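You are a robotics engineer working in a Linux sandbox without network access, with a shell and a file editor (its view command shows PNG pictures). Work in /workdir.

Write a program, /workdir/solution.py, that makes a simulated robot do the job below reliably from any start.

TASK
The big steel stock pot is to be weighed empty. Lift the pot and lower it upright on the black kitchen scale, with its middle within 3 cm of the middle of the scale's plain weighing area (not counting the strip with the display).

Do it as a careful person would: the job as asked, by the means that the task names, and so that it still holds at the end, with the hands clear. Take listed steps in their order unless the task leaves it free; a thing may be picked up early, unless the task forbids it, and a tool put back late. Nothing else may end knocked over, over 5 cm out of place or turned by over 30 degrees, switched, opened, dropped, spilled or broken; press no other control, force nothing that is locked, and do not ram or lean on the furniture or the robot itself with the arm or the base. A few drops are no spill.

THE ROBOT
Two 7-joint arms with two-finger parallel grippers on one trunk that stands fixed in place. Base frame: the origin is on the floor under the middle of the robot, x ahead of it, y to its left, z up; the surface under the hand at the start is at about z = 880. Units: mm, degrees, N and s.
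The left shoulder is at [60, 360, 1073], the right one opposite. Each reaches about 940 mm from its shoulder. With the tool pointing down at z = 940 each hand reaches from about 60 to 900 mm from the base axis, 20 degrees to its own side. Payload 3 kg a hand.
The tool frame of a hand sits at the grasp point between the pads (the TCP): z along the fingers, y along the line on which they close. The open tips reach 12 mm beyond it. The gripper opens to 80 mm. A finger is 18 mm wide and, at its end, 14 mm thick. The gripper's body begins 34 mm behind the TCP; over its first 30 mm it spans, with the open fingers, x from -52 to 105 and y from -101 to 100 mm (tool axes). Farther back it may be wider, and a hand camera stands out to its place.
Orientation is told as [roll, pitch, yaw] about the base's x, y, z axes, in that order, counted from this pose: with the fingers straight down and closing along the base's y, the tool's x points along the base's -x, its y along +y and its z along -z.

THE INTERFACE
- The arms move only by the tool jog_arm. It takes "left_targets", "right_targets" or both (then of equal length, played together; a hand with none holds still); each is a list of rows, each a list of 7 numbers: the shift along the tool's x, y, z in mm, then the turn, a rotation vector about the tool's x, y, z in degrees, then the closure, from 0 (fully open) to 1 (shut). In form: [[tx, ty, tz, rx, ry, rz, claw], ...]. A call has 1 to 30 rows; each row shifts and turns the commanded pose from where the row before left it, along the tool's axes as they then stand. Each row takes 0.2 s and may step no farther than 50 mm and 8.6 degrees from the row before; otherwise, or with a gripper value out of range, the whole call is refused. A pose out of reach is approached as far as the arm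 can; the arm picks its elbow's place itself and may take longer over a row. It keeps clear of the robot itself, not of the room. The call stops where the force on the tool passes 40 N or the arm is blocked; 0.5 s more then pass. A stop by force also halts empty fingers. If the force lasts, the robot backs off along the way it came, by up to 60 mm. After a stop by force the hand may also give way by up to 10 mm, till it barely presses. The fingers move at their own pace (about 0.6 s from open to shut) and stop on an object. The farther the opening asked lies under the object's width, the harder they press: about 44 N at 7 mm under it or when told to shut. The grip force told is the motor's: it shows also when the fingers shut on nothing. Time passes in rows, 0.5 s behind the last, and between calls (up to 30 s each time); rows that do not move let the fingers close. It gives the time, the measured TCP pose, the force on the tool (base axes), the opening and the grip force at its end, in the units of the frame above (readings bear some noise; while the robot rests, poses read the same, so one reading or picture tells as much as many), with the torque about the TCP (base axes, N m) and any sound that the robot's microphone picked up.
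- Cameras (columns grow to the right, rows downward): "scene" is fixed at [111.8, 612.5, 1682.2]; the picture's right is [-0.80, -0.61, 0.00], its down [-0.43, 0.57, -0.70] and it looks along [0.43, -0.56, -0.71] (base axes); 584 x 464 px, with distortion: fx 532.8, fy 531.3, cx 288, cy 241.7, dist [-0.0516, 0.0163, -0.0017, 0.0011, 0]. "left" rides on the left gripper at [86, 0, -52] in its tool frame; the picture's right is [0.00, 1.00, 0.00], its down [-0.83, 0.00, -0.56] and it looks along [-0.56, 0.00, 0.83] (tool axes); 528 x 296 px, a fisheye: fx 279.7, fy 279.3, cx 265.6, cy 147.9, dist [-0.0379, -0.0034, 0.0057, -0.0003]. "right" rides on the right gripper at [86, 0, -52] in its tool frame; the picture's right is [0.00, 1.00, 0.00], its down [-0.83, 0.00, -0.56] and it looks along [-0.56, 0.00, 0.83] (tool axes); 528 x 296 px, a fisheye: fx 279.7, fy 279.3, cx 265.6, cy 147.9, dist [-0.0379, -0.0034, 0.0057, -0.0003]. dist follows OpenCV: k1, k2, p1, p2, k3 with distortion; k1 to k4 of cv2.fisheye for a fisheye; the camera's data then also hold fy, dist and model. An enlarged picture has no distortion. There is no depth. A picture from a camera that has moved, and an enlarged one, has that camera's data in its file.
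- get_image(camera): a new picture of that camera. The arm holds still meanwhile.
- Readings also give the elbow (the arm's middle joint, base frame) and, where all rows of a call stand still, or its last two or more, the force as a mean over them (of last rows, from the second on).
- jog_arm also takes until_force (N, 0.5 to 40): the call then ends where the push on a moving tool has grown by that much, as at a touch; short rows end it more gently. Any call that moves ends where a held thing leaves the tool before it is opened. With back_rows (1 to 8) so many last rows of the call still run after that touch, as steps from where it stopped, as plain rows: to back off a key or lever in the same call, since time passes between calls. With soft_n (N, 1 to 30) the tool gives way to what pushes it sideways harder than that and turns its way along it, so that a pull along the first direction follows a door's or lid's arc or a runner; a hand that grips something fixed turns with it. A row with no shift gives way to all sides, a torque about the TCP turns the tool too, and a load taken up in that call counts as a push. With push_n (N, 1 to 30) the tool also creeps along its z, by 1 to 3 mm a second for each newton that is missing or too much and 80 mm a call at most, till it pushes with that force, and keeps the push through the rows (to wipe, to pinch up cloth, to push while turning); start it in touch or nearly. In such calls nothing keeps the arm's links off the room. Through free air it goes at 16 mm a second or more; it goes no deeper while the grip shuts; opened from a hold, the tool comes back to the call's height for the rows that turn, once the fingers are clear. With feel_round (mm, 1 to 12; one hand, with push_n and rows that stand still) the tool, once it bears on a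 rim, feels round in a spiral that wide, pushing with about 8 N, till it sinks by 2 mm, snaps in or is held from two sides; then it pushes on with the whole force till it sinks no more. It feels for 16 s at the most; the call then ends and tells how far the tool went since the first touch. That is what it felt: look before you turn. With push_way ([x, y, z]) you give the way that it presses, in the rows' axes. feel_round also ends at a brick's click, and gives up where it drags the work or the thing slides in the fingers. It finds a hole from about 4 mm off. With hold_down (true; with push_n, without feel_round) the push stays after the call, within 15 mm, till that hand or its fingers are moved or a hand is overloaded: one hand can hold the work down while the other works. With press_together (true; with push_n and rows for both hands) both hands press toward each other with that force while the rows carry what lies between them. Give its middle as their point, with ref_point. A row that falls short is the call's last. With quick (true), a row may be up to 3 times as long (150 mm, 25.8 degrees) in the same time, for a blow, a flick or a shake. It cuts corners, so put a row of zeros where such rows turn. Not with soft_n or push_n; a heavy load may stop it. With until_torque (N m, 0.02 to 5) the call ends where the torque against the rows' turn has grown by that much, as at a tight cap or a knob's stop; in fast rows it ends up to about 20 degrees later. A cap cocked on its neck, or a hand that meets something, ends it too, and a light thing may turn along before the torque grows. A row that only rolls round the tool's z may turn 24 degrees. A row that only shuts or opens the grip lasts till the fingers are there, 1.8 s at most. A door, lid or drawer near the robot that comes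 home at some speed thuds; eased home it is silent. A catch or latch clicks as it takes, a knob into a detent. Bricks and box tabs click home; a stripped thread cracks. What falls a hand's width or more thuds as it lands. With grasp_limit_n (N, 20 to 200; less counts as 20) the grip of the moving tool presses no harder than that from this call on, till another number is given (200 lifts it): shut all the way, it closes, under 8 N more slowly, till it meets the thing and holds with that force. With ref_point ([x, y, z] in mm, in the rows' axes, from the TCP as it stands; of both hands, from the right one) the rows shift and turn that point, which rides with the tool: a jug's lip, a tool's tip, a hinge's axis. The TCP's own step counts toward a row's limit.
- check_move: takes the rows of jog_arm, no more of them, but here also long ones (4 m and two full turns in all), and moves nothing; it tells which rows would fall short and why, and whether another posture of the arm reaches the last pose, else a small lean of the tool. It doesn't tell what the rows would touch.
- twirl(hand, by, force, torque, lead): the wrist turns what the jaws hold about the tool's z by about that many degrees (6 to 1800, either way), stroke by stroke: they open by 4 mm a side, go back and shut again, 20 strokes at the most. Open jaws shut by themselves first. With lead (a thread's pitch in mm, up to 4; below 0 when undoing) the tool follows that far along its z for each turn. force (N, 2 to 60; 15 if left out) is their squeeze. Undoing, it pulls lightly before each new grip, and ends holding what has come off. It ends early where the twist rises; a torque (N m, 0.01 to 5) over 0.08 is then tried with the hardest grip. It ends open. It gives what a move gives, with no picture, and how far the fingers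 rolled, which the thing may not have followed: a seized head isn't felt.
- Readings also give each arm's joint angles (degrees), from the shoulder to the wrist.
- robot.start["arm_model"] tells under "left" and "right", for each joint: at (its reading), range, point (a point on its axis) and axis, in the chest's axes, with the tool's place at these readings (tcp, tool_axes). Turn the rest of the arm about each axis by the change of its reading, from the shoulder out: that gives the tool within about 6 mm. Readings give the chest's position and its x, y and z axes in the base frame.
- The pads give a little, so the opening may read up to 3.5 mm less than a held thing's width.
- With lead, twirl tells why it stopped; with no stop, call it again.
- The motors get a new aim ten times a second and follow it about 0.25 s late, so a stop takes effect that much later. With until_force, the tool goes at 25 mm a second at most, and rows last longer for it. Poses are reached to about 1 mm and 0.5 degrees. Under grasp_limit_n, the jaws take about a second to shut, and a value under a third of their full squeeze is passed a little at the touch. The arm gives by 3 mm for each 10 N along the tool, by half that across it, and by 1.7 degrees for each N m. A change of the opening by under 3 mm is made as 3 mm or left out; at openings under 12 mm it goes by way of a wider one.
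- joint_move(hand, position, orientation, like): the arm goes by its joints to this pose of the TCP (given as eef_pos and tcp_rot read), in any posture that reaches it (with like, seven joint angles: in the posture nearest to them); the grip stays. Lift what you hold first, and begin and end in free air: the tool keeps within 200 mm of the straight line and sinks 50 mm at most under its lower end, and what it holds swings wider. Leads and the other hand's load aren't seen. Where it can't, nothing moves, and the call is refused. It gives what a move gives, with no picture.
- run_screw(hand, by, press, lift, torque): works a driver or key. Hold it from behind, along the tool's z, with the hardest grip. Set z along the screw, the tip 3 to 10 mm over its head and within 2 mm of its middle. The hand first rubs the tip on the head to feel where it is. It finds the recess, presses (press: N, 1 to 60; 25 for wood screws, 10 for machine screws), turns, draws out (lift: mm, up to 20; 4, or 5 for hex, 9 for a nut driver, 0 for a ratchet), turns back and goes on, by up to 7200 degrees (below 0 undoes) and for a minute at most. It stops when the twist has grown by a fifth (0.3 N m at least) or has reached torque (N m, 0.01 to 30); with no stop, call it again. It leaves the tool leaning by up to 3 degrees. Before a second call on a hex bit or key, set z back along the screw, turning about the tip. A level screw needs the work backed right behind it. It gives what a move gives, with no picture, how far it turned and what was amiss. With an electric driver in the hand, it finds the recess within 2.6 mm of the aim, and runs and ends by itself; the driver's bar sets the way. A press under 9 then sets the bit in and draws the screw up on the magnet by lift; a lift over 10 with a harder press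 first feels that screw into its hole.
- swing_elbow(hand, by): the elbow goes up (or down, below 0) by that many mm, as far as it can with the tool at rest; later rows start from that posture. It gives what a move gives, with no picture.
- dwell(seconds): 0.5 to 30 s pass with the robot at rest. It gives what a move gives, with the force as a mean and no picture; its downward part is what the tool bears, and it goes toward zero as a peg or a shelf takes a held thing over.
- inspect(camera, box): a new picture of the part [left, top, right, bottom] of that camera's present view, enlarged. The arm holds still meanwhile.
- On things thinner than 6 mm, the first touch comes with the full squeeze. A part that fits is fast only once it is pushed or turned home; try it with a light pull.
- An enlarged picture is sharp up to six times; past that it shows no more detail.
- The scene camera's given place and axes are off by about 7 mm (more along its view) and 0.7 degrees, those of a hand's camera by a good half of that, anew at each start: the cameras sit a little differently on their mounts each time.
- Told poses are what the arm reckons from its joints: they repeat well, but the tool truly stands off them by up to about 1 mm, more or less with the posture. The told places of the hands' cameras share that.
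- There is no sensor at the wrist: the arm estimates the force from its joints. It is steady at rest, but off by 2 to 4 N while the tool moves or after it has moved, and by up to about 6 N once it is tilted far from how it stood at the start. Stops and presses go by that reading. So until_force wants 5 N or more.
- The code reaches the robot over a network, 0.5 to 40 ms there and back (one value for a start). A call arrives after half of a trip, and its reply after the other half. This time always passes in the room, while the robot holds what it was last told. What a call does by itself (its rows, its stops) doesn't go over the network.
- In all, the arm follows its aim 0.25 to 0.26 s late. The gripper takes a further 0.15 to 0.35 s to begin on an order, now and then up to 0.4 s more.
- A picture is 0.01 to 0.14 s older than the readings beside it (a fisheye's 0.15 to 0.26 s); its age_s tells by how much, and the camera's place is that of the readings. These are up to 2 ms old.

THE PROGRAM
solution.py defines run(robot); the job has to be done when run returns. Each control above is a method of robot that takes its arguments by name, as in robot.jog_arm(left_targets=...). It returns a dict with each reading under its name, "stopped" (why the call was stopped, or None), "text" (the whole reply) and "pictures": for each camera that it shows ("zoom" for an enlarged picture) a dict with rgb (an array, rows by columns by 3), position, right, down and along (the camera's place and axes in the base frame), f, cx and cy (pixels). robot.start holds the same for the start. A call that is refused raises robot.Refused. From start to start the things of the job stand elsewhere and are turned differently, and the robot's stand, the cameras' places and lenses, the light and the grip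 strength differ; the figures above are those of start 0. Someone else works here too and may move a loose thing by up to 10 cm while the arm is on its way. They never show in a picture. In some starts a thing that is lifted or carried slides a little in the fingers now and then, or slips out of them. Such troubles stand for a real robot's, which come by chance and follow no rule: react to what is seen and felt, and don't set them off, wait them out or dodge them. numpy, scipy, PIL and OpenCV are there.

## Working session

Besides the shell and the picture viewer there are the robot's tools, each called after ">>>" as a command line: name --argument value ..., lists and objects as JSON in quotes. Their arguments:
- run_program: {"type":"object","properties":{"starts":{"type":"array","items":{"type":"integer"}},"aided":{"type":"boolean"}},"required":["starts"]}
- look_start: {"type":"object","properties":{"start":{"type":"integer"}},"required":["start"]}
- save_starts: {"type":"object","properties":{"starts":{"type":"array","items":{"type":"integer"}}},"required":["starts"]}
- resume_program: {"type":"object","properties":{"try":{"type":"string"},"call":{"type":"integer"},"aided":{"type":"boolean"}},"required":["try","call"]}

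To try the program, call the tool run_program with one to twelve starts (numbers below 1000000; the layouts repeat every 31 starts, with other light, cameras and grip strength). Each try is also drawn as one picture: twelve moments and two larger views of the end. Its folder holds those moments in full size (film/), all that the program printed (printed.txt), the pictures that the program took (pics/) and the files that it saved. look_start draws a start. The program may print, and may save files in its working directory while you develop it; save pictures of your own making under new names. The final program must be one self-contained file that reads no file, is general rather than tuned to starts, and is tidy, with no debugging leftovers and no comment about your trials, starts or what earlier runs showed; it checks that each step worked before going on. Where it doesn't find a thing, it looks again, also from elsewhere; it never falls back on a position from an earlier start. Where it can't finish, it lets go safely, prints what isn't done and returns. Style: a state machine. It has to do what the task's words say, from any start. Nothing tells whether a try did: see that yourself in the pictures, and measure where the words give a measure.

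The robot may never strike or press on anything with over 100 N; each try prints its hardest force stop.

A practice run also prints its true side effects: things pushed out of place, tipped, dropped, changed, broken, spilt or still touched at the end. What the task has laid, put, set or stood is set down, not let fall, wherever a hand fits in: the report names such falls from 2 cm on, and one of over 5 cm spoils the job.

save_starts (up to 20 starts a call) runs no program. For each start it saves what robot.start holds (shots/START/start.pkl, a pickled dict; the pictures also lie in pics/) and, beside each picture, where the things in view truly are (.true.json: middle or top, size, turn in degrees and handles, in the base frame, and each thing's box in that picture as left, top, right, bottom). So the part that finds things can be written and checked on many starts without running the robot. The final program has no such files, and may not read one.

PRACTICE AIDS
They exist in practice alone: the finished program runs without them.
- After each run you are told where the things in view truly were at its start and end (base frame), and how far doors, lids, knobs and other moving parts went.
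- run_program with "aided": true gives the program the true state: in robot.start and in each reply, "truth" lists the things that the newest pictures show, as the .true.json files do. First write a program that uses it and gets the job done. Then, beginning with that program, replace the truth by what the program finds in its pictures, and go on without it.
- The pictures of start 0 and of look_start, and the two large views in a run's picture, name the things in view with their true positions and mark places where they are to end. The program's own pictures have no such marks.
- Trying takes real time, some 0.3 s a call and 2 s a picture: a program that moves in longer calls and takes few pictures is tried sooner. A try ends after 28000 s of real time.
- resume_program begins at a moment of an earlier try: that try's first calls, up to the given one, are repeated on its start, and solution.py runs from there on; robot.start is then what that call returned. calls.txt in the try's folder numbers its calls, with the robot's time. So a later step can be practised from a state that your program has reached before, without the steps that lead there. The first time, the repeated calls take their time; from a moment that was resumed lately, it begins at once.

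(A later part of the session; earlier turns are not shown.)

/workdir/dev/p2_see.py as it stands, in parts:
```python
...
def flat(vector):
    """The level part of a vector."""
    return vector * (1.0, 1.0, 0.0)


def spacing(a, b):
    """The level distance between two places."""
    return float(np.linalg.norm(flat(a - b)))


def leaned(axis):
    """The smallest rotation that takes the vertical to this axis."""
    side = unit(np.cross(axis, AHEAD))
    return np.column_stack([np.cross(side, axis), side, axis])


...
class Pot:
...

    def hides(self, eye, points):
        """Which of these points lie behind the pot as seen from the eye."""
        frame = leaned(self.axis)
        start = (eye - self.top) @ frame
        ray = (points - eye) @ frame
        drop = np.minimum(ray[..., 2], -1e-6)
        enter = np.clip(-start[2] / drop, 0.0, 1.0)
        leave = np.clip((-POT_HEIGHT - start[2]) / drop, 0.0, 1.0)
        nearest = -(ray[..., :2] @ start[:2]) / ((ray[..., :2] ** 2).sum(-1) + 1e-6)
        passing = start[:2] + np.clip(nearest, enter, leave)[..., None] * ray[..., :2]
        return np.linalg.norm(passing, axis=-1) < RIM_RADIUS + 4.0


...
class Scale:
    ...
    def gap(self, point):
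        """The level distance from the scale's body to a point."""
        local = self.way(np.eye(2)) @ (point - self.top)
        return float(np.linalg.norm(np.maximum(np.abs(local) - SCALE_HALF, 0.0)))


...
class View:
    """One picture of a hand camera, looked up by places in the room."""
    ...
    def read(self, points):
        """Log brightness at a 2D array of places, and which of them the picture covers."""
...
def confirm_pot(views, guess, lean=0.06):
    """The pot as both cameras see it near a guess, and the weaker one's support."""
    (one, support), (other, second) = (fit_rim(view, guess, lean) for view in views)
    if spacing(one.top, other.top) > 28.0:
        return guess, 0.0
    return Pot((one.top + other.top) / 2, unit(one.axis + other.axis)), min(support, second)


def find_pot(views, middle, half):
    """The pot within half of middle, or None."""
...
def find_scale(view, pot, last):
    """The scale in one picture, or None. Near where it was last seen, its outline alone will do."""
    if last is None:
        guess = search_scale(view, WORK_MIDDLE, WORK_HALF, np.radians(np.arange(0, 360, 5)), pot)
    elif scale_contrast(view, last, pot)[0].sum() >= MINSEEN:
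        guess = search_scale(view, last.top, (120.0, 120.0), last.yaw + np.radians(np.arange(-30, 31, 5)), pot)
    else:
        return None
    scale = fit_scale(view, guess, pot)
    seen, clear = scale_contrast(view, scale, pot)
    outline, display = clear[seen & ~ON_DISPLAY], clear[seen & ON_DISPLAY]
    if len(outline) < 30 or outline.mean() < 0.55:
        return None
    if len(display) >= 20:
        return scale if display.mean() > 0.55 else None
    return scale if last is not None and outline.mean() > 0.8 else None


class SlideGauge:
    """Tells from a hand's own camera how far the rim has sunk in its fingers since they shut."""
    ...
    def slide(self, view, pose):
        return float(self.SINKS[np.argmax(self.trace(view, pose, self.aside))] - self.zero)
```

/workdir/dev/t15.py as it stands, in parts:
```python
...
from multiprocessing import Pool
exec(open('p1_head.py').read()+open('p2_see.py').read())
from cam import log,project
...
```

```bash
cd /workdir/dev; sed -i 's/>= MINSEEN/>= 30/' p2_see.py
cat > p1_head.py <<'E'
"""Lifts the stock pot by its rim with both hands and sets it on the kitchen scale.

Lengths are in mm and forces in N, in the robot's base frame.
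"""
from dataclasses import dataclass
from enum import Enum, auto

import cv2
import numpy as np
from scipy.optimize import least_squares
from scipy.spatial.transform import Rotation

HANDS = ("left", "right")
SIDE = {"left": 1.0, "right": -1.0}
AHEAD, LEFT, UP = np.eye(3)
FINGERS_DOWN = np.diag([-1.0, 1.0, -1.0])

# The counter, the part of it that is searched, and where the hands look from.
COUNTER_Z = 880.0
WORK_MIDDLE = np.array([530.0, 50.0, 0.0])
WORK_HALF = (330.0, 600.0)
SURVEY_SPOTS = np.array([[300.0, 70.0, 1340.0], [300.0, -130.0, 1340.0],
                         [300.0, 270.0, 1340.0], [400.0, 70.0, 1280.0]])

# The pot.
POT_HEIGHT = 191.0
RIM_RADIUS = 121.5
WALL_RADIUS = 115.5

# The scale, in its own frame: x runs from the display to the far edge.
SCALE_Z = COUNTER_Z + 18.0
SCALE_HALF = np.array([107.5, 83.5])
SCALE_CORNER = 15.0
DISPLAY_MIDDLE = np.array([-86.0, 0.0])
DISPLAY_HALF = np.array([12.0, 30.0])
PAN_MIDDLE = np.array([18.0, 0.0])
# The pot overhangs the weighing area: it is aimed a little off the middle to spare the tare button.
AIM = PAN_MIDDLE + (8.5, 4.5)
AIM_TOLERANCE = 14.0

# The grip. A depth tells how far the grasp point lies under the rim.
HOVER_DEPTH = -32.0
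ENTRY_DEPTH = 8.0
GRIP_DEPTH = 24.0
SOUND_DEPTH = 13.0
FULL_OPENING = 80.0
WIDE_OPENING = 44.0    # takes in the rim, above the handles
LOOSE_OPENING = 24.0   # frees the rim
NARROW_OPENING = 14.0  # passes between the wall and a handle
SHELF_BACKOFF = 60.0   # the wrists come and go this far short of the pot, clear of the shelf

# The carry: high enough to pass over the scale, low enough to make a slip harmless.
CARRY_Z = COUNTER_Z + 46.0 + POT_HEIGHT
CARRY_STRIDE = 35.0

MAX_APPROACHES = 12
MAX_STRIDES = 40
MAX_SURVEYS = 5
MAX_REGRIPS = 3
E
python - <<'E'
s=open('p2_see.py').read()
s=s.replace('''    def hides(self, eye, points):''','''    def grip(self, hand, depth):
        """The pose of a hand that straddles the wall on its own side."""
        frame = leaned(self.axis)
        return self.top + frame @ (0.0, SIDE[hand] * WALL_RADIUS, -depth), frame @ FINGERS_DOWN

    def hides(self, eye, points):''')
open('p2_see.py','w').write(s)
E
cat > p3_do.py <<'E'


# ------------------------------------------------------------------ motion

class Hands:
    """Both arms, moved together in the base frame."""

    def __init__(self, robot):
        self.robot = robot
        self.reading = robot.start
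        self.opening = FULL_OPENING
        # The commanded turns: steps are given in these axes, so that loaded hands do not drift apart.
        self.turns = {hand: self.pose(hand)[1] for hand in HANDS}

    def place(self, hand):
        return np.array(self.reading[f"{hand}_eef_pos"], float)

    def pose(self, hand):
        turn = Rotation.from_euler("xyz", self.reading[f"{hand}_tcp_rot"], degrees=True)
        return self.place(hand), turn.as_matrix() @ FINGERS_DOWN

    def middle(self):
        return (self.place("left") + self.place("right")) / 2

    def support(self, hand):
        """The upward force on a hand: below 0 while the pot hangs from it."""
        return self.reading[f"{hand}_contact_force"][2]

    def holding(self):
        """The hands that are shut on something as thin as the pot's wall."""
        return [hand for hand in HANDS if 2.0 < self.reading[f"{hand}_width"] < 12.0]

    def views(self):
        return [View(self.robot.get_image(camera=hand)["pictures"][hand]) for hand in HANDS]

    def jog(self, rows, **options):
        """Plays rows of shifts and turns, and tells whether they ran to their end."""
        claw = 1.0 - self.opening / FULL_OPENING
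        targets = {f"{hand}_targets": [[*map(float, row), claw] for row in rows[hand]] for hand in rows}
        self.reading = self.robot.jog_arm(**targets, **options)
        return self.reading["stopped"] is None

    def shift(self, shifts, turns=None, step=40.0, touch=None):
        """Moves the hands in a straight line, with touch only until they meet that force."""
        turns = turns or {hand: self.turns[hand] for hand in shifts}
        spins = {hand: Rotation.from_matrix(self.turns[hand].T @ turns[hand]).as_rotvec() for hand in shifts}
        steps = max(max(np.linalg.norm(shifts[hand]) / step, np.linalg.norm(spins[hand]) / 0.06) for hand in shifts)
        count = int(np.clip(np.ceil(steps), 1, 28))
        rows = {hand: [] for hand in shifts}
        for hand, shift in shifts.items():
            for row in range(count):
                axes = self.turns[hand] @ Rotation.from_rotvec(spins[hand] * row / count).as_matrix()
                rows[hand].append([*(shift @ axes / count), *np.degrees(spins[hand] / count)])
            # Still rows let the arm come to rest before a picture or a force is read.
            rows[hand] += [] if touch else [np.zeros(6)] * 2
        ended = self.jog(rows, **({"until_force": touch} if touch else {}))
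        self.turns.update(turns if ended or touch else {hand: self.pose(hand)[1] for hand in shifts})
        return ended

    def shift_both(self, shift, **options):
        return self.shift({hand: shift for hand in HANDS}, **options)

    def go(self, poses, **options):
        """Moves free hands to these poses, and tells whether they got there."""
        ended = self.shift({hand: place - self.place(hand) for hand, (place, _) in poses.items()},
                           {hand: turn for hand, (_, turn) in poses.items()}, **options)
        return ended and all(np.linalg.norm(place - self.place(hand)) < 8.0 for hand, (place, _) in poses.items())

    def open_to(self, opening):
        if opening != self.opening:
            self.opening = opening
            self.jog({hand: [np.zeros(6)] for hand in HANDS})

    def look_from(self, middle, spread):
        """Takes a picture with each hand, the hands standing to both sides of middle."""
        self.go({hand: (middle + SIDE[hand] * spread * LEFT, FINGERS_DOWN) for hand in HANDS})
        return self.views()


# ----------------------------------------------------------- state machine

class State(Enum):
    SURVEY = auto()
    INSPECT = auto()
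    APPROACH = auto()
    GRIP = auto()
    LIFT = auto()
    CARRY = auto()
    SET_DOWN = auto()
    LET_GO = auto()
    DONE = auto()
    FAILED = auto()


class Job:
    """Each state has a method of its name that does one step and returns the next state."""

    def __init__(self, robot):
        self.hands = Hands(robot)
        self.pot = None
        self.doubted = None  # the pot as last expected when the view from just above did not bear it out
        self.scale = None
        self.fixes = {}      # the scale as each camera last saw it
        self.depths = {}
        self.gauges = {}
        self.surveys = self.approaches = self.regrips = self.strides = 0
        self.trouble = ""

    def run(self):
        state = State.SURVEY
        while state not in (State.DONE, State.FAILED):
            state = getattr(self, state.name.lower())()
        print("The pot stands on the scale." if state is State.DONE else f"Not done: {self.trouble}.")

    def fail(self, trouble):
        self.trouble = trouble
        return State.FAILED

    def track_scale(self, views):
        """Brings the scale's place up to date, and tells whether either picture shows it."""
        fresh = {hand: find_scale(view, self.pot, self.scale) for hand, view in zip(HANDS, views)}
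        fresh = {hand: scale for hand, scale in fresh.items() if scale}
        if not fresh:
            return False
        if any(spacing(scale.top, self.fixes.get(hand, scale).top) > 12.0 for hand, scale in fresh.items()):
            self.fixes.clear()
        self.fixes.update(fresh)
        fixes = list(self.fixes.values())
        if spacing(fixes[0].top, fixes[-1].top) > 30.0:
            self.fixes.clear()
            return False
        self.scale = Scale(np.mean([fix.top for fix in fixes], axis=0),
                           np.angle(sum(np.exp(1j * fix.yaw) for fix in fixes)))
        return True

    def resting(self, pot):
        """The pot with the height that follows from what it stands on."""
        if pot.tilt > 2.5:
            height = POT_HEIGHT * pot.axis[2] + WALL_RADIUS * np.linalg.norm(flat(pot.axis))
            return Pot(flat(pot.top) + (COUNTER_Z + height) * UP, pot.axis)
        floor = SCALE_Z if self.scale.gap(pot.top) < 10.0 else COUNTER_Z
        return Pot(flat(pot.top) + (floor + POT_HEIGHT) * UP, UP)

    def survey(self):
        """Looks for the pot and the scale from afar."""
        self.surveys += 1
        if self.surveys > MAX_SURVEYS:
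            return self.fail("the pot could not be made out from close by")
        for spot in np.roll(SURVEY_SPOTS, 1 - self.surveys, axis=0):
            views = self.hands.look_from(spot, 150.0)
            self.pot = find_pot(views, WORK_MIDDLE, WORK_HALF)
            if self.pot and self.track_scale(views):
                return State.INSPECT
        return self.fail("the pot and the scale were not both found")

    def inspect(self):
        """Measures the pot from close by, and checks whether it stands where it should."""
        spot = flat(self.pot.top) - 140.0 * AHEAD + (COUNTER_Z + POT_HEIGHT + 200.0) * UP
        views = self.hands.look_from(np.maximum(spot, (220.0, -np.inf, 0.0)), 125.0)
        self.pot = find_pot(views, self.pot.top, (150.0, 150.0))
        if self.pot is None:
            return State.SURVEY
        scale_seen = self.track_scale(views)
        self.pot = self.resting(self.pot)
        if self.pot.tilt == 0.0 and spacing(self.pot.top, self.scale.place(AIM)) < AIM_TOLERANCE:
            return State.DONE if scale_seen else State.SURVEY
        if self.approaches >= MAX_APPROACHES:
            return self.fail("the pot does not stand on the middle of the scale")
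        return State.APPROACH

    def approach(self):
        """Brings the open fingers over the rim, and checks that the pot is still there."""
        self.approaches += 1
        self.hands.open_to(WIDE_OPENING)
        hover = {hand: self.pot.grip(hand, HOVER_DEPTH) for hand in HANDS}
        short = {hand: (place - SHELF_BACKOFF * AHEAD + 5.0 * UP, turn) for hand, (place, turn) in hover.items()}
        if self.hands.go(short) and self.hands.go(hover):
            seen, support = confirm_pot(self.hands.views(), self.pot, lean=0.001)
            if support > 0.55 and spacing(seen.top, self.pot.top) < 11.0:
                self.pot = Pot(self.pot.top + flat(seen.top - self.pot.top) / 2, self.pot.axis)
                return State.GRIP
            if self.doubted and spacing(self.doubted.top, self.pot.top) < 6.0:
                return State.GRIP
        self.doubted = self.pot
        self.hands.go(short)
        return State.INSPECT

    def grip(self):
        """Feels down over the wall on both sides and pinches it."""
        entered = self.hands.go({hand: self.pot.grip(hand, ENTRY_DEPTH) for hand in HANDS}, step=10.0, touch=8.0)
        if entered:
            self.hands.open_to(NARROW_OPENING)
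            self.hands.shift_both((ENTRY_DEPTH - GRIP_DEPTH) * self.pot.axis, step=4.0, touch=8.0)
            self.hands.open_to(0.0)
        self.depths = {hand: (self.pot.top - self.hands.place(hand)) @ self.pot.axis for hand in HANDS}
        if len(self.hands.holding()) < 2:
            return State.LET_GO
        self.gauges = {hand: SlideGauge(view, self.hands.pose(hand), SIDE[hand], self.depths[hand])
                       for hand, view in zip(HANDS, self.hands.views())}
        return State.LIFT

    def lift(self):
        """Raises the pot to the carrying height, and rights it if it leans."""
        raised = Pot(flat(self.pot.foot) + CARRY_Z * UP, UP)
        shifts = {hand: raised.grip(hand, depth)[0] - self.pot.grip(hand, depth)[0]
                  for hand, depth in self.depths.items()}
        self.pot, self.strides = raised, 0
        lifted = self.hands.shift(shifts, {hand: FINGERS_DOWN for hand in HANDS}, step=10.0)
        return State.CARRY if lifted else State.SET_DOWN

    def carry(self):
        """Checks the hold and the scale, then makes up for a slide or goes one stride on."""
        self.strides += 1
        self.pot = Pot(flat(self.hands.middle()) + CARRY_Z * UP, UP)
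        if len(self.hands.holding()) < 2 or self.strides > MAX_STRIDES:
            return State.SET_DOWN
        views = self.hands.views()
        self.track_scale(views)
        for (hand, gauge), view in zip(self.gauges.items(), views):
            self.depths[hand] = gauge.depth - gauge.slide(view, self.hands.pose(hand))
        over_counter = self.scale.gap(self.pot.top) > RIM_RADIUS + 5.0
        if min(self.depths.values()) < SOUND_DEPTH and over_counter and self.regrips < MAX_REGRIPS:
            self.regrips += 1
            return State.SET_DOWN
        way = flat(self.scale.place(AIM) - self.pot.top)
        distance = np.linalg.norm(way)
        sunk = {hand: CARRY_Z - depth - self.hands.place(hand)[2] for hand, depth in self.depths.items()}
        if max(sunk.values()) > 5.0:
            moved = self.hands.shift({hand: sunk[hand] * UP for hand in HANDS}, step=8.0)
        elif distance > 3.0:
            moved = self.hands.shift_both(way / np.ceil(distance / CARRY_STRIDE), step=12.0)
        else:
            return State.SET_DOWN
        return State.CARRY if moved else State.SET_DOWN

    def set_down(self):
        """Lowers the pot until neither hand bears its weight."""
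        def room(hand):
            return self.hands.place(hand)[2] + self.depths[hand] - POT_HEIGHT - COUNTER_Z + 6.0

        self.pot = Pot(flat(self.hands.middle()) + CARRY_Z * UP, UP)
        holders = self.hands.holding()
        # A hand that has lost the rim makes way, as that side may rise again.
        empty = {hand: 40.0 * (UP - AHEAD) for hand in HANDS if hand not in holders}
        if empty:
            self.hands.shift(empty)
            self.depths.update({hand: HOVER_DEPTH for hand in empty})
        if holders:
            self.hands.shift({hand: -max(min(map(room, holders)), 0.0) * UP for hand in holders}, step=5.0, touch=7.0)
        for _ in range(20):
            laden = [hand for hand in self.hands.holding() if self.hands.support(hand) < 0.5 and room(hand) > 0.0]
            if not laden:
                break
            self.hands.shift({hand: -2.5 * UP for hand in laden})
        return State.LET_GO

    def let_go(self):
        """Opens the fingers by stages and draws them out, clear of the handles and the shelf."""
        def draw_out(depth):
            self.hands.shift({hand: -max(self.depths[hand] - depth, 0.0) * self.hands.turns[hand][:, 2]
                              for hand in HANDS}, step=10.0)
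            self.depths = {hand: min(self.depths[hand], depth) for hand in HANDS}

        self.hands.open_to(max(self.hands.opening, LOOSE_OPENING))
        draw_out(ENTRY_DEPTH)
        self.hands.open_to(WIDE_OPENING)
        draw_out(HOVER_DEPTH)
        self.hands.shift_both(5.0 * UP - SHELF_BACKOFF * AHEAD)
        return State.INSPECT


def run(robot):
    Job(robot).run()
E
cat > p4_dev.py <<'E'


# ---- dev harness
import pickle as _pk
_FAULT = FAULT_MODE
def run(robot):
    out=open('log.txt','w'); T={}
    def P(*a): print(*a,file=out,flush=True)
    np.set_printoptions(precision=1,suppress=True,linewidth=200)
    class Spy:
        start=robot.start
        def __getattr__(s,n):
            f=getattr(robot,n)
            def g(**k):
                r=f(**k)
                for t in r.get('truth') or []: T[t['name']]=t
                if n=='jog_arm':
                    P('   jog',r['time_s'],*[f"| {h[0]} {np.array(r[h+'_eef_pos'])} {np.array(r[h+'_tcp_rot'])} F{np.array(r[h+'_contact_force'])} w{r[h+'_width']}" for h in HANDS],(r['stopped'] or '')[:70])
                return r
            return g
    job=Job(Spy())
    rng=np.random.default_rng(int(robot.start['left_eef_pos'][0]*10)+SEED)
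    st=dict(n=0,at=rng.integers(3,10),hand=HANDS[rng.integers(2)],done=False)
    def wrap(name):
        f=getattr(job,name)
        def g():
            if name=='carry' and _FAULT and not st['done']:
                st['n']+=1
                if st['n']>=st['at'] and len(job.hands.holding())==2:
                    st['done']=True; hs=HANDS if _FAULT=='both' else [st['hand']]; P('FAULT',hs)
                    job.hands.reading=job.hands.robot.jog_arm(**{h+'_targets':[[0]*6+[.75]] for h in hs})
                    job.hands.reading=job.hands.robot.jog_arm(**{h+'_targets':[[0,0,-10,0,0,0,.75]]*2+[[0]*6+[1]]*4 for h in hs})
            s=f()
            tp=T.get('stock pot'); ts=T.get('kitchen scale pan')
            P(name.upper(),'->',s.name,'pot',None if job.pot is None else (job.pot.top,round(job.pot.tilt,1)),'pan',None if job.scale is None else job.scale.place(PAN_MIDDLE)[:2],list(job.fixes),'d',{h[0]:round(float(d),1) for h,d in job.depths.items()},
              'TRUE',tp and (tp['centre'],tp['yaw'],tp['tilt']),ts and ts['top'])
            st.setdefault('seq',[]).append(name[:2].upper() if name!='set_down' else 'SD')
            return s
        setattr(job,name,g)
    for s in State:
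        if hasattr(job,s.name.lower()): wrap(s.name.lower())
    job.run()
    import itertools
    print(' '.join(k+(str(n) if (n:=len(list(g)))>1 else '') for k,g in itertools.groupby(st['seq'])))
E
cat > build.sh <<'E'
#!/bin/bash
# build.sh [final | dev FAULT SEED]
cd /workdir/dev
if [ "$1" = final ]; then cat p1_head.py p2_see.py p3_do.py > ../solution.py
else (cat p1_head.py p2_see.py p3_do.py; sed "s/FAULT_MODE/${2:-None}/; s/SEED/${3:-0}/" p4_dev.py) > ../solution.py; fi
python -c "import ast;ast.parse(open('/workdir/solution.py').read())" && wc -l ../solution.py
E
chmod +x build.sh; ./build.sh dev; head -75 ../solution.py | tail -20
```

```text
706 ../solution.py
MAX_APPROACHES = 12
MAX_STRIDES = 40
MAX_SURVEYS = 5
MAX_REGRIPS = 3


# ---------------------------------------------------------------- geometry

def unit(vector):
    return vector / np.linalg.norm(vector, axis=-1, keepdims=True)


def flat(vector):
    """The level part of a vector."""
    return vector * (1.0, 1.0, 0.0)


def spacing(a, b):
    """The level distance between two places."""
    return float(np.linalg.norm(flat(a - b)))
```

>>> run_program --starts '[0,6,10,13]' --aided true

```text
start 0: the program ran to its end; ended at 65 s after 78 calls; force stops 0; side effects: none; picture: runs/005_start0/film.png
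truly, at the start (base frame, mm): stock pot middle [389.0, 203.0, 976.0], turned -90.0 degrees; kitchen scale pan top [598.0, -103.0, 898.0], turned -90.0 degrees; kitchen scale tare button middle [494.0, -158.0, 899.0], slid to -0.0 (shut 0.0, open 2.0); kitchen scale middle [580.0, -103.0, 889.0], turned -90.0 degrees; dessert spoon middle [360.0, -298.0, 887.0], turned 0.0 degrees; fork middle [300.0, -263.0, 886.0], turned 0.0 degrees; hardness meter middle [547.0, -336.0, 889.0], turned -93.0 degrees; beaker middle [750.0, -223.0, 935.0], turned -90.0 degrees; hardness meter power button middle [543.0, -417.0, 902.0], slid to -0.0 (shut 0.0, open 4.0); coffee cup middle [818.0, 289.0, 913.0], turned -148.0 degrees; probe thermometer middle [627.0, -336.0, 889.0], turned -86.0 degrees; probe thermometer power button middle [632.0, -417.0, 902.0], slid to -0.0 (shut 0.0, open 4.0); highball glass middle [780.0, -353.0, 952.0], turned -90.0 degrees; food tub middle [850.0, 250.0, 1470.0], turned -90.0 degrees
truly, at the end (base frame, mm): stock pot middle [567.0, -97.0, 994.0], turned -91.0 degrees; kitchen scale pan top [598.0, -103.0, 898.0], turned -90.0 degrees
truly, parts that move: kitchen scale tare button slides from 0 (shut) to 2 (open) mm: -0 at the start, -0 to -0 on the way, -0 at the end; hardness meter power button slides from 0 (shut) to 4 (open) mm: -0 at the start, -0 to -0 on the way, -0 at the end; probe thermometer power button slides from 0 (shut) to 4 (open) mm: -0 at the start, -0 to -0 on the way, -0 at the end; spoon drawer slides from 0 (shut) to 368 (open) mm: 0 at the start, 0 to 0 on the way, 0 at the end; fork drawer slides from 0 (shut) to 368 (open) mm: 0 at the start, 0 to 0 on the way, 0 at the end; spray bottle trigger turns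 from 0 (shut) to 20 (open) degrees: -0 at the start, -0 to -0 on the way, -0 at the end
Not done: the pot and the scale were not both found.
SU IN AP IN AP GR LI CA10 SD LE IN SU

start 6: the program ran to its end; ended at 52 s after 61 calls; force stops 0; side effects: none; picture: runs/005_start6/film.png
truly, at the start (base frame, mm): stock pot middle [466.0, 251.0, 976.0], turned -90.0 degrees; kitchen scale pan top [598.0, -49.0, 898.0], turned -90.0 degrees; beaker middle [750.0, -169.0, 935.0], turned -90.0 degrees; kitchen scale tare button middle [494.0, -104.0, 899.0], slid to -0.0 (shut 0.0, open 2.0); kitchen scale middle [580.0, -49.0, 889.0], turned -90.0 degrees; hardness meter middle [547.0, -282.0, 889.0], turned -93.0 degrees; highball glass middle [780.0, -299.0, 952.0], turned -90.0 degrees; probe thermometer middle [627.0, -282.0, 889.0], turned -86.0 degrees; probe thermometer power button middle [632.0, -363.0, 902.0], slid to -0.0 (shut 0.0, open 4.0); hardness meter power button middle [543.0, -363.0, 902.0], slid to -0.0 (shut 0.0, open 4.0); spray bottle trigger middle [932.0, -203.0, 1105.0], turned to -0.0 degrees (shut 0.0, open 20.0); dessert spoon middle [360.0, -244.0, 887.0], turned 0.0 degrees; coffee cup middle [818.0, 343.0, 913.0], turned -148.0 degrees; spray bottle middle [920.0, -169.0, 1015.0], turned 110.0 degrees; fork middle [300.0, -209.0, 886.0], turned 0.0 degrees; pint glass middle [900.0, -299.0, 955.0], turned -90.0 degrees
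truly, at the end (base frame, mm): stock pot middle [605.0, -42.0, 994.0], turned -90.0 degrees; kitchen scale tare button middle [494.0, -104.0, 899.0], slid to -0.0 (shut 0.0, open 2.0); dessert spoon middle [360.0, -244.0, 887.0], turned 0.0 degrees; fork middle [300.0, -209.0, 886.0], turned 0.0 degrees; kitchen scale middle [580.0, -49.0, 889.0], turned -90.0 degrees; hardness meter middle [547.0, -282.0, 889.0], turned -93.0 degrees; hardness meter power button middle [543.0, -363.0, 902.0], slid to -0.0 (shut 0.0, open 4.0); beaker middle [750.0, -169.0, 935.0], turned -90.0 degrees; probe thermometer middle [627.0, -282.0, 889.0], turned -86.0 degrees; probe thermometer power button middle [632.0, -363.0, 902.0], slid to -0.0 (shut 0.0, open 4.0)
truly, parts that move: kitchen scale tare button slides from 0 (shut) to 2 (open) mm: -0 at the start, -0 to -0 on the way, -0 at the end; probe thermometer power button slides from 0 (shut) to 4 (open) mm: -0 at the start, -0 to -0 on the way, -0 at the end; hardness meter power button slides from 0 (shut) to 4 (open) mm: -0 at the start, -0 to -0 on the way, -0 at the end; spray bottle trigger turns from 0 (shut) to 20 (open) degrees: -0 at the start, -0 to -0 on the way, -0 at the end; spoon drawer slides from 0 (shut) to 368 (open) mm: 0 at the start, 0 to 0 on the way, 0 at the end; fork drawer slides from 0 (shut) to 368 (open) mm: 0 at the start, 0 to 0 on the way, 0 at the end
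The pot stands on the scale.
SU IN AP GR LI CA11 SD LE IN

start 10: the program ran to its end; ended at 116 s after 126 calls; force stops 0; side effects: none; picture: runs/005_start10/film.png
truly, at the start (base frame, mm): stock pot middle [469.0, 241.0, 976.0], turned -90.0 degrees; kitchen scale pan top [598.0, -37.0, 898.0], turned -90.0 degrees; kitchen scale tare button middle [494.0, -92.0, 899.0], slid to -0.0 (shut 0.0, open 2.0); kitchen scale middle [580.0, -37.0, 889.0], turned -90.0 degrees; beaker middle [750.0, -157.0, 935.0], turned -90.0 degrees; coffee cup middle [818.0, 355.0, 913.0], turned -148.0 degrees; hardness meter middle [547.0, -270.0, 889.0], turned -93.0 degrees; dessert spoon middle [360.0, -232.0, 887.0], turned 0.0 degrees; probe thermometer middle [627.0, -270.0, 889.0], turned -86.0 degrees; hardness meter power button middle [543.0, -351.0, 902.0], slid to -0.0 (shut 0.0, open 4.0); highball glass middle [780.0, -287.0, 952.0], turned -90.0 degrees; fork middle [300.0, -197.0, 886.0], turned 0.0 degrees; spray bottle trigger middle [932.0, -192.0, 1105.0], turned to -0.0 degrees (shut 0.0, open 20.0); probe thermometer power button middle [632.0, -351.0, 902.0], slid to -0.0 (shut 0.0, open 4.0); soup bowl middle [875.0, 208.0, 907.0], turned 64.0 degrees; food tub middle [850.0, 110.0, 1470.0], turned -90.0 degrees
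truly, at the end (base frame, mm): stock pot middle [609.0, -33.0, 994.0], turned -97.0 degrees; kitchen scale pan top [598.0, -37.0, 898.0], turned -90.0 degrees; kitchen scale tare button middle [494.0, -92.0, 899.0], slid to -0.0 (shut 0.0, open 2.0); dessert spoon middle [360.0, -232.0, 887.0], turned 0.0 degrees; fork middle [300.0, -197.0, 886.0], turned 0.0 degrees; hardness meter middle [547.0, -270.0, 889.0], turned -93.0 degrees; kitchen scale middle [580.0, -37.0, 889.0], turned -90.0 degrees; hardness meter power button middle [543.0, -351.0, 902.0], slid to -0.0 (shut 0.0, open 4.0); food tub middle [850.0, 110.0, 1470.0], turned -90.0 degrees; probe thermometer middle [627.0, -270.0, 889.0], turned -86.0 degrees; beaker middle [750.0, -157.0, 935.0], turned -90.0 degrees; probe thermometer power button middle [632.0, -351.0, 902.0], slid to -0.0 (shut 0.0, open 4.0)
truly, parts that move: kitchen scale tare button slides from 0 (shut) to 2 (open) mm: -0 at the start, -0 to -0 on the way, -0 at the end; hardness meter power button slides from 0 (shut) to 4 (open) mm: -0 at the start, -0 to -0 on the way, -0 at the end; spray bottle trigger turns from 0 (shut) to 20 (open) degrees: -0 at the start, -0 to -0 on the way, -0 at the end; probe thermometer power button slides from 0 (shut) to 4 (open) mm: -0 at the start, -0 to -0 on the way, -0 at the end; spoon drawer slides from 0 (shut) to 368 (open) mm: 0 at the start, 0 to 0 on the way, 0 at the end; fork drawer slides from 0 (shut) to 368 (open) mm: 0 at the start, 0 to 0 on the way, 0 at the end; left glass brush turns from 0 (shut) to 360 (open) degrees: 0 at the start, 0 to 0 on the way, 0 at the end
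The pot stands on the scale.
SU IN AP GR LI CA SD LE IN AP GR LI CA SD LE IN AP GR LI CA12 SD LE IN

start 13: the program ran to its end; ended at 49 s after 59 calls; force stops 0; side effects: none; picture: runs/005_start13/film.png
truly, at the start (base frame, mm): stock pot middle [522.0, 136.0, 976.0], turned -90.0 degrees; kitchen scale pan top [598.0, -147.0, 898.0], turned -90.0 degrees; kitchen scale tare button middle [494.0, -202.0, 899.0], slid to -0.0 (shut 0.0, open 2.0); kitchen scale middle [580.0, -147.0, 889.0], turned -90.0 degrees; dessert spoon middle [360.0, -342.0, 887.0], turned 0.0 degrees; beaker middle [750.0, -267.0, 935.0], turned -90.0 degrees; fork middle [300.0, -307.0, 886.0], turned 0.0 degrees; hardness meter middle [547.0, -380.0, 889.0], turned -93.0 degrees; coffee cup middle [818.0, 245.0, 913.0], turned -148.0 degrees; hardness meter power button middle [543.0, -461.0, 902.0], slid to -0.0 (shut 0.0, open 4.0); probe thermometer middle [627.0, -380.0, 889.0], turned -86.0 degrees; probe thermometer power button middle [632.0, -461.0, 902.0], slid to -0.0 (shut 0.0, open 4.0); highball glass middle [780.0, -397.0, 952.0], turned -90.0 degrees; soup bowl middle [875.0, 98.0, 907.0], turned 64.0 degrees; cutlery pot middle [925.0, 253.0, 945.0], turned -90.0 degrees; spray bottle trigger middle [932.0, -301.0, 1105.0], turned to -0.0 degrees (shut 0.0, open 20.0)
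truly, at the end (base frame, mm): stock pot middle [603.0, -143.0, 994.0], turned -90.0 degrees; kitchen scale pan top [598.0, -147.0, 898.0], turned -90.0 degrees; kitchen scale tare button middle [494.0, -202.0, 899.0], slid to -0.0 (shut 0.0, open 2.0); dessert spoon middle [360.0, -342.0, 887.0], turned 0.0 degrees; fork middle [300.0, -307.0, 886.0], turned 0.0 degrees; hardness meter middle [547.0, -380.0, 889.0], turned -93.0 degrees; kitchen scale middle [580.0, -147.0, 889.0], turned -90.0 degrees; hardness meter power button middle [543.0, -461.0, 902.0], slid to -0.0 (shut 0.0, open 4.0); probe thermometer middle [627.0, -380.0, 889.0], turned -86.0 degrees; beaker middle [750.0, -267.0, 935.0], turned -90.0 degrees; probe thermometer power button middle [632.0, -461.0, 902.0], slid to -0.0 (shut 0.0, open 4.0)
truly, parts that move: kitchen scale tare button slides from 0 (shut) to 2 (open) mm: -0 at the start, -0 to -0 on the way, -0 at the end; hardness meter power button slides from 0 (shut) to 4 (open) mm: -0 at the start, -0 to -0 on the way, -0 at the end; probe thermometer power button slides from 0 (shut) to 4 (open) mm: -0 at the start, -0 to -0 on the way, -0 at the end; spray bottle trigger turns from 0 (shut) to 20 (open) degrees: -0 at the start, -0 to -0 on the way, -0 at the end; spoon drawer slides from 0 (shut) to 368 (open) mm: 0 at the start, 0 to 0 on the way, 0 at the end; fork drawer slides from 0 (shut) to 368 (open) mm: 0 at the start, 0 to 0 on the way, 0 at the end; left glass brush turns from 0 (shut) to 360 (open) degrees: 0 at the start, 0 to 0 on the way, 0 at the end
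The pot stands on the scale.
SU IN AP GR LI CA10 SD LE IN
```

```bash
cd /workdir; cut -c1-230 runs/005_start0/log.txt
```

```text
   jog 2.5 | l [ 300.   220.7 1339. ] [0. 0. 0.] F[ 0.1 -2.4 -0.4] w80.0 | r [ 299.4  -79.9 1339.7] [ 0.   0.  -0.1] F[0.1 1.5 0.9] w80.0 
SURVEY -> INSPECT pot (array([ 385.9,  204.9, 1075.2]), 0.7) pan [ 593.2 -101.1] ['left', 'right'] d {} TRUE ([389.0, 203.0, 976.0], -90.0, 0) [598.0, -103.0, 898.0]
   jog 6.8 | l [ 245.8  329.8 1271.4] [0. 0. 0.] F[ 1.2 -2.6  0.7] w80.0 | r [ 246.    80.1 1271.8] [ 0.   0.  -0.1] F[-2.3  1.2  0.7] w80.0 
INSPECT -> APPROACH pot (array([ 386.5,  204.5, 1071. ]), 0.0) pan [ 592.6 -101.1] ['left', 'right'] d {} TRUE ([389.0, 203.0, 976.0], -90.0, 0) [598.0, -103.0, 898.0]
   jog 8.4 | l [ 246.1  329.2 1271.5] [0. 0. 0.] F[ 1.1 -3.   0.9] w43.9 | r [ 245.9   79.8 1271.9] [ 0.   0.  -0.1] F[-2.5  0.7  0.6] w43.9 
   jog 10.3 | l [ 326.4  320.6 1107.8] [0. 0. 0.] F[ 1.2  0.8 -0.8] w43.9 | r [ 326.6   88.9 1107.6] [ 0.   0.  -0.1] F[-0.6  1.7 -0.1] w43.9 
   jog 11.7 | l [ 386.5  320.1 1103.9] [ 0.   0.  -0.1] F[ 1.7 -0.2 -1.5] w43.9 | r [ 386.7   89.2 1102.8] [ 0.   0.  -0.1] F[ 0.1  0.4 -0.4] w43.9 
   jog 13.0 | l [ 326.8  319.6 1106.7] [0. 0. 0.] F[-1.3 -1.5 -0.1] w43.9 | r [ 326.3   89.  1107.9] [ 0.   0.  -0.1] F[0.5 2.1 1. ] w43.9 
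APPROACH -> INSPECT pot (array([ 386.5,  204.5, 1071. ]), 0.0) pan [ 592.6 -101.1] ['left', 'right'] d {} TRUE ([377.0, 104.0, 976.0], -91.0, 0) [598.0, -103.0, 898.0]
   jog 14.9 | l [ 245.7  329.4 1272. ] [0. 0. 0.] F[-0.2 -0.7  0. ] w43.9 | r [ 245.7   78.9 1270.9] [ 0.   0.  -0.1] F[-1.2  0.6  0.1] w43.9 
INSPECT -> APPROACH pot (array([ 373.4,  104.8, 1071. ]), 0.0) pan [ 593.2 -101.2] ['left', 'right'] d {} TRUE ([377.0, 104.0, 976.0], -91.0, 0) [598.0, -103.0, 898.0]
   jog 17.5 | l [ 314.3  220.2 1107.9] [ 0.   0.  -0.1] F[-2.   0.3 -1.2] w43.9 | r [ 314.6  -10.  1108.2] [ 0.   0.  -0.1] F[0.2 0.4 0.3] w43.9 
   jog 18.8 | l [ 373.3  220.3 1103.3] [ 0.   0.  -0.1] F[ 2.  -0.4 -1.6] w43.9 | r [ 372.6  -11.1 1103.2] [ 0.   0.  -0.1] F[-0.8 -1.   0.1] w43.9 
APPROACH -> GRIP pot (array([ 373.1,  105.4, 1071. ]), 0.0) pan [ 593.2 -101.2] ['left', 'right'] d {} TRUE ([377.0, 104.0, 976.0], -91.0, 0) [598.0, -103.0, 898.0]
   jog 21.0 | l [ 373.1  220.7 1063. ] [ 0.   0.  -0.1] F[-0.5 -2.1 -1.8] w43.9 | r [ 373.5   -9.4 1063. ] [ 0.   0.  -0.1] F[-0.3  1.1  1.1] w43.9 
   jog 22.1 | l [ 373.   220.8 1063. ] [ 0.   0.  -0.1] F[-0.4 -2.1 -1.7] w14.0 | r [ 373.5   -9.4 1062.9] [ 0.   0.  -0.1] F[-0.2  0.9  1. ] w14.0 
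   jog 23.4 | l [ 373.1  220.7 1046.2] [ 0.   0.  -0.1] F[ 0.5 -2.7 -1.8] w14.0 | r [ 373.4   -9.4 1047.4] [ 0.   0.  -0.1] F[-0.1  1.2  0.5] w14.0 
   jog 24.9 | l [ 373.2  220.6 1047.1] [0.  0.  1.1] F[ 0.6 -3.1 -0.9] w4.5 | r [ 373.5   -9.8 1047.3] [ 0.1  0.  -0.9] F[-1.8 -1.9  1.8] w4.5 
GRIP -> LIFT pot (array([ 373.1,  105.4, 1071. ]), 0.0) pan [ 593.2 -101.2] ['left', 'right'] d {'l': 23.9, 'r': 23.7} TRUE ([377.0, 106.0, 976.0], -91.0, 0) [598.0, -103.0, 898.0]
   jog 26.8 | l [ 372.9  221.  1092.2] [0.  0.  0.9] F[ 2.7 -4.7 -9.2] w4.5 | r [ 373.5   -9.4 1092.2] [ 0.1  0.1 -0.9] F[-1.1  3.  -7.7] w4.5 
LIFT -> CARRY pot (array([ 373.1,  105.4, 1117. ]), 0.0) pan [ 593.2 -101.2] ['left', 'right'] d {'l': 23.9, 'r': 23.7} TRUE ([376.0, 106.0, 1021.0], -91.0, 0) [598.0, -103.0, 898.0]
   jog 28.4 | l [ 398.4  198.3 1092.2] [ 0.1 -0.1  0.3] F[  1.1  -0.7 -10.3] w4.8 | r [ 399.4  -32.2 1092.3] [ 0.1 -0.1 -0.1] F[-1.2 -0.7 -6.7] w4.7 
CARRY -> CARRY pot (array([ 373.2,  105.8, 1117. ]), 0.0) pan [ 593.8 -101.5] ['left', 'right'] d {'l': 23.9, 'r': 23.7} TRUE ([402.0, 83.0, 1021.0], -91.0, 0) [598.0, -103.0, 898.0]
   jog 30.0 | l [ 424.2  175.6 1092.3] [-0.2  0.   0.2] F[-0.4 -0.2 -8.8] w4.8 | r [ 424.6  -54.7 1092.4] [-0.1 -0.2  0.1] F[-3.2 -0.7 -8.7] w4.7 
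CARRY -> CARRY pot (array([ 398.9,   83.1, 1117. ]), 0.0) pan [ 594.6 -101.4] ['left', 'right'] d {'l': 24.4, 'r': 24.2} TRUE ([427.0, 60.0, 1021.0], -91.0, 0) [598.0, -103.0, 898.0]
   jog 31.6 | l [ 449.4  153.4 1092.3] [-0.1  0.   0.2] F[  1.3  -2.1 -10.5] w4.8 | r [ 450.2  -77.2 1092. ] [-0.1 -0.2  0.1] F[-0.2  1.  -6.4] w4.7 
CARRY -> CARRY pot (array([ 424.4,   60.4, 1117. ]), 0.0) pan [ 593.7 -100.5] ['left', 'right'] d {'l': 23.9, 'r': 24.2} TRUE ([453.0, 38.0, 1020.0], -91.0, 0) [598.0, -103.0, 898.0]
   jog 33.1 | l [ 475.2  131.5 1092.7] [-0.1  0.   0.2] F[-1.2  0.  -9.5] w4.8 | r [ 475.6  -99.3 1092.3] [-0.1 -0.2  0. ] F[-2.8  0.9 -6.9] w4.7 
CARRY -> CARRY pot (array([ 449.8,   38.1, 1117. ]), 0.0) pan [ 593.8 -101.5] ['left', 'right'] d {'l': 23.9, 'r': 24.7} TRUE ([478.0, 16.0, 1021.0], -91.0, 0) [598.0, -103.0, 898.0]
   jog 34.7 | l [ 500.3  108.7 1092.5] [-0.2  0.   0.2] F[ 0.3 -1.8 -8.6] w4.8 | r [ 500.5 -122.1 1092.6] [-0.1 -0.2  0.1] F[-2.4 -0.3 -6.8] w4.7 
CARRY -> CARRY pot (array([ 475.4,   16.1, 1117. ]), 0.0) pan [ 593.6 -101.1] ['left', 'right'] d {'l': 23.4, 'r': 24.2} TRUE ([503.0, -7.0, 1021.0], -91.0, 0) [598.0, -103.0, 898.0]
   jog 36.3 | l [ 525.9   86.2 1092.6] [-0.2  0.   0.1] F[ 0.6 -5.3 -7.6] w4.8 | r [ 526.6 -144.2 1091.9] [-0.1 -0.2  0.1] F[-2.5  2.3 -7.2] w4.7 
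CARRY -> CARRY pot (array([ 500.4,   -6.7, 1117. ]), 0.0) pan [ 593.4 -101.3] ['left', 'right'] d {'l': 23.9, 'r': 24.2} TRUE ([529.0, -29.0, 1020.0], -91.0, 0) [598.0, -103.0, 898.0]
   jog 37.9 | l [ 538.2   63.7 1092.6] [-0.2  0.   0.2] F[ 0.9 -0.7 -8.3] w4.8 | r [ 539.2 -167.1 1092.1] [-0.2 -0.2  0.1] F[-0.7 -0.4 -6.9] w4.7 
CARRY -> CARRY pot (array([ 526.2,  -29. , 1117. ]), 0.0) pan [ 555.8 -101. ] ['right'] d {'l': 23.9, 'r': 24.2} TRUE ([541.0, -52.0, 1020.0], -91.0, 0) [598.0, -103.0, 898.0]
   jog 39.4 | l [ 551.7   41.2 1093. ] [-0.1  0.   0.1] F[  2.4  -0.2 -10.3] w4.8 | r [ 552.2 -189.6 1092.3] [-0.1 -0.2  0. ] F[-1.2  2.6 -7.5] w4.7 
CARRY -> CARRY pot (array([ 538.7,  -51.7, 1117. ]), 0.0) pan [ 555.8 -101. ] ['right'] d {'l': 23.4, 'r': 24.2} TRUE ([555.0, -74.0, 1020.0], -91.0, 0) [598.0, -103.0, 898.0]
   jog 40.9 | l [ 563.7   18.3 1092.4] [-0.2  0.   0.2] F[  1.1  -0.5 -10.6] w4.8 | r [ 564.4 -212.4 1092. ] [-0.1 -0.2  0.1] F[-2.8 -0.7 -6.6] w4.7 
CARRY -> CARRY pot (array([ 552. ,  -74.2, 1117. ]), 0.0) pan [ 555.8 -101. ] ['right'] d {'l': 23.9, 'r': 24.2} TRUE ([567.0, -97.0, 1020.0], -91.0, 0) [598.0, -103.0, 898.0]
CARRY -> SET_DOWN pot (array([ 564.,  -97., 1117.]), 0.0) pan [ 555.8 -101. ] ['right'] d {'l': 23.9, 'r': 24.2} TRUE ([567.0, -97.0, 1020.0], -91.0, 0) [598.0, -103.0, 898.0]
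   jog 43.0 | l [ 563.7   18.7 1066.6] [-0.1  0.1  0.1] F[ 1.6 -2.3 -8.1] w4.8 | r [ 564.1 -212.1 1065.5] [ 0.  -0.2  0. ] F[-0.2  1.4 -5. ] w4.7 stopped in row 8 (left hand): the force on the tool changed by as much
   jog 44.1 | l [ 563.7   18.8 1066.5] [-0.1  0.   0.1] F[ 0.8 -2.4 -1.4] w4.8 | r [ 564.  -212.1 1065.4] [ 0.  -0.2  0. ] F[-0.6  1.8 -0.5] w4.7 
   jog 45.2 | l [ 563.7   18.7 1066.5] [-0.1  0.   0.1] F[ 0.5 -2.3  3. ] w4.8 | r [ 564.  -212.1 1065.4] [ 0.  -0.3  0. ] F[-1.3  1.2  5.3] w4.7 
SET_DOWN -> LET_GO pot (array([ 564.,  -97., 1117.]), 0.0) pan [ 555.8 -101. ] ['right'] d {'l': 23.9, 'r': 24.2} TRUE ([567.0, -96.0, 994.0], -91.0, 0) [598.0, -103.0, 898.0]
   jog 47.1 | l [ 563.9   18.7 1066.6] [-0.1  0.   0.1] F[ 1.5 -2.6 -0.2] w23.8 | r [ 564.  -212.1 1065.6] [-0.1 -0.2  0. ] F[ 0.5 -0.8 -0.1] w23.7 
   jog 48.4 | l [ 563.7   18.6 1077.6] [-0.1  0.   0.1] F[ 1.9 -1.4 -0.3] w23.8 | r [ 564.2 -212.1 1076.6] [-0.1 -0.2  0. ] F[-1.   0.4 -1.1] w23.7 
   jog 49.5 | l [ 563.7   18.6 1077.6] [-0.1  0.   0.1] F[ 1.8 -1.4 -0.3] w43.8 | r [ 564.2 -212.1 1076.6] [-0.1 -0.2  0. ] F[-1.   0.4 -1.1] w43.7 
   jog 51.2 | l [ 563.    18.2 1117.6] [-0.1  0.   0.1] F[-0.9 -2.1 -1.4] w43.8 | r [ 563.9 -212.1 1116.5] [-0.1 -0.2  0. ] F[-0.8  1.  -0.1] w43.7 
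   jog 52.5 | l [ 503.4   18.6 1122.5] [-0.1  0.   0.1] F[ 1.2 -1.9 -1.5] w43.8 | r [ 503.5 -211.7 1121.9] [-0.1 -0.2  0. ] F[0.5 0.8 0.5] w43.7 
LET_GO -> INSPECT pot (array([ 564.,  -97., 1117.]), 0.0) pan [ 555.8 -101. ] ['right'] d {'l': -32.0, 'r': -32.0} TRUE ([567.0, -97.0, 994.0], -91.0, 0) [598.0, -103.0, 898.0]
   jog 54.4 | l [ 423.6   28.5 1270.4] [-0.1  0.   0.1] F[ 0.2 -1.4 -3. ] w43.8 | r [ 424.5 -222.5 1270.6] [ 0.  -0.2  0. ] F[1.4 1.8 1.3] w43.7 
INSPECT -> SURVEY pot (array([ 563.9,  -95.2, 1089. ]), 0.0) pan [ 555.8 -101. ] ['right'] d {'l': -32.0, 'r': -32.0} TRUE ([567.0, -97.0, 994.0], -91.0, 0) [598.0, -103.0, 898.0]
   jog 56.6 | l [ 300.1   20.1 1340.5] [-0.1  0.   0.1] F[ 0.7 -1.3 -1.5] w43.8 | r [ 300.2 -280.3 1340. ] [-0.1  0.   0. ] F[-0.2  0.4  1.6] w43.7 
   jog 60.3 | l [ 300.3  420.3 1340.7] [-0.1  0.   0.1] F[ 1.3  0.  -1.5] w43.8 | r [ 300.2  120.4 1341. ] [-0.1  0.  -0.1] F[0.1 0.  0.8] w43.7 
   jog 63.0 | l [ 399.5  219.8 1279.9] [-0.1  0.   0.1] F[-0.1 -2.7 -0.6] w43.8 | r [ 399.5  -80.8 1279.4] [-0.1  0.   0. ] F[-0.8  0.7 -0.1] w43.7 
   jog 65.2 | l [ 300.5  220.4 1339.6] [-0.1  0.1  0.1] F[-1.2 -1.8 -0.8] w43.8 | r [ 300.2  -79.3 1340.1] [-0.1  0.   0. ] F[-0.5 -0.5  0.6] w43.7 
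SURVEY -> FAILED pot (array([ 561.3,  -94.6, 1090.4]), 0.2) pan [ 555.8 -101. ] ['right'] d {'l': -32.0, 'r': -32.0} TRUE ([567.0, -97.0, 994.0], -91.0, 0) [598.0, -103.0, 898.0]
```

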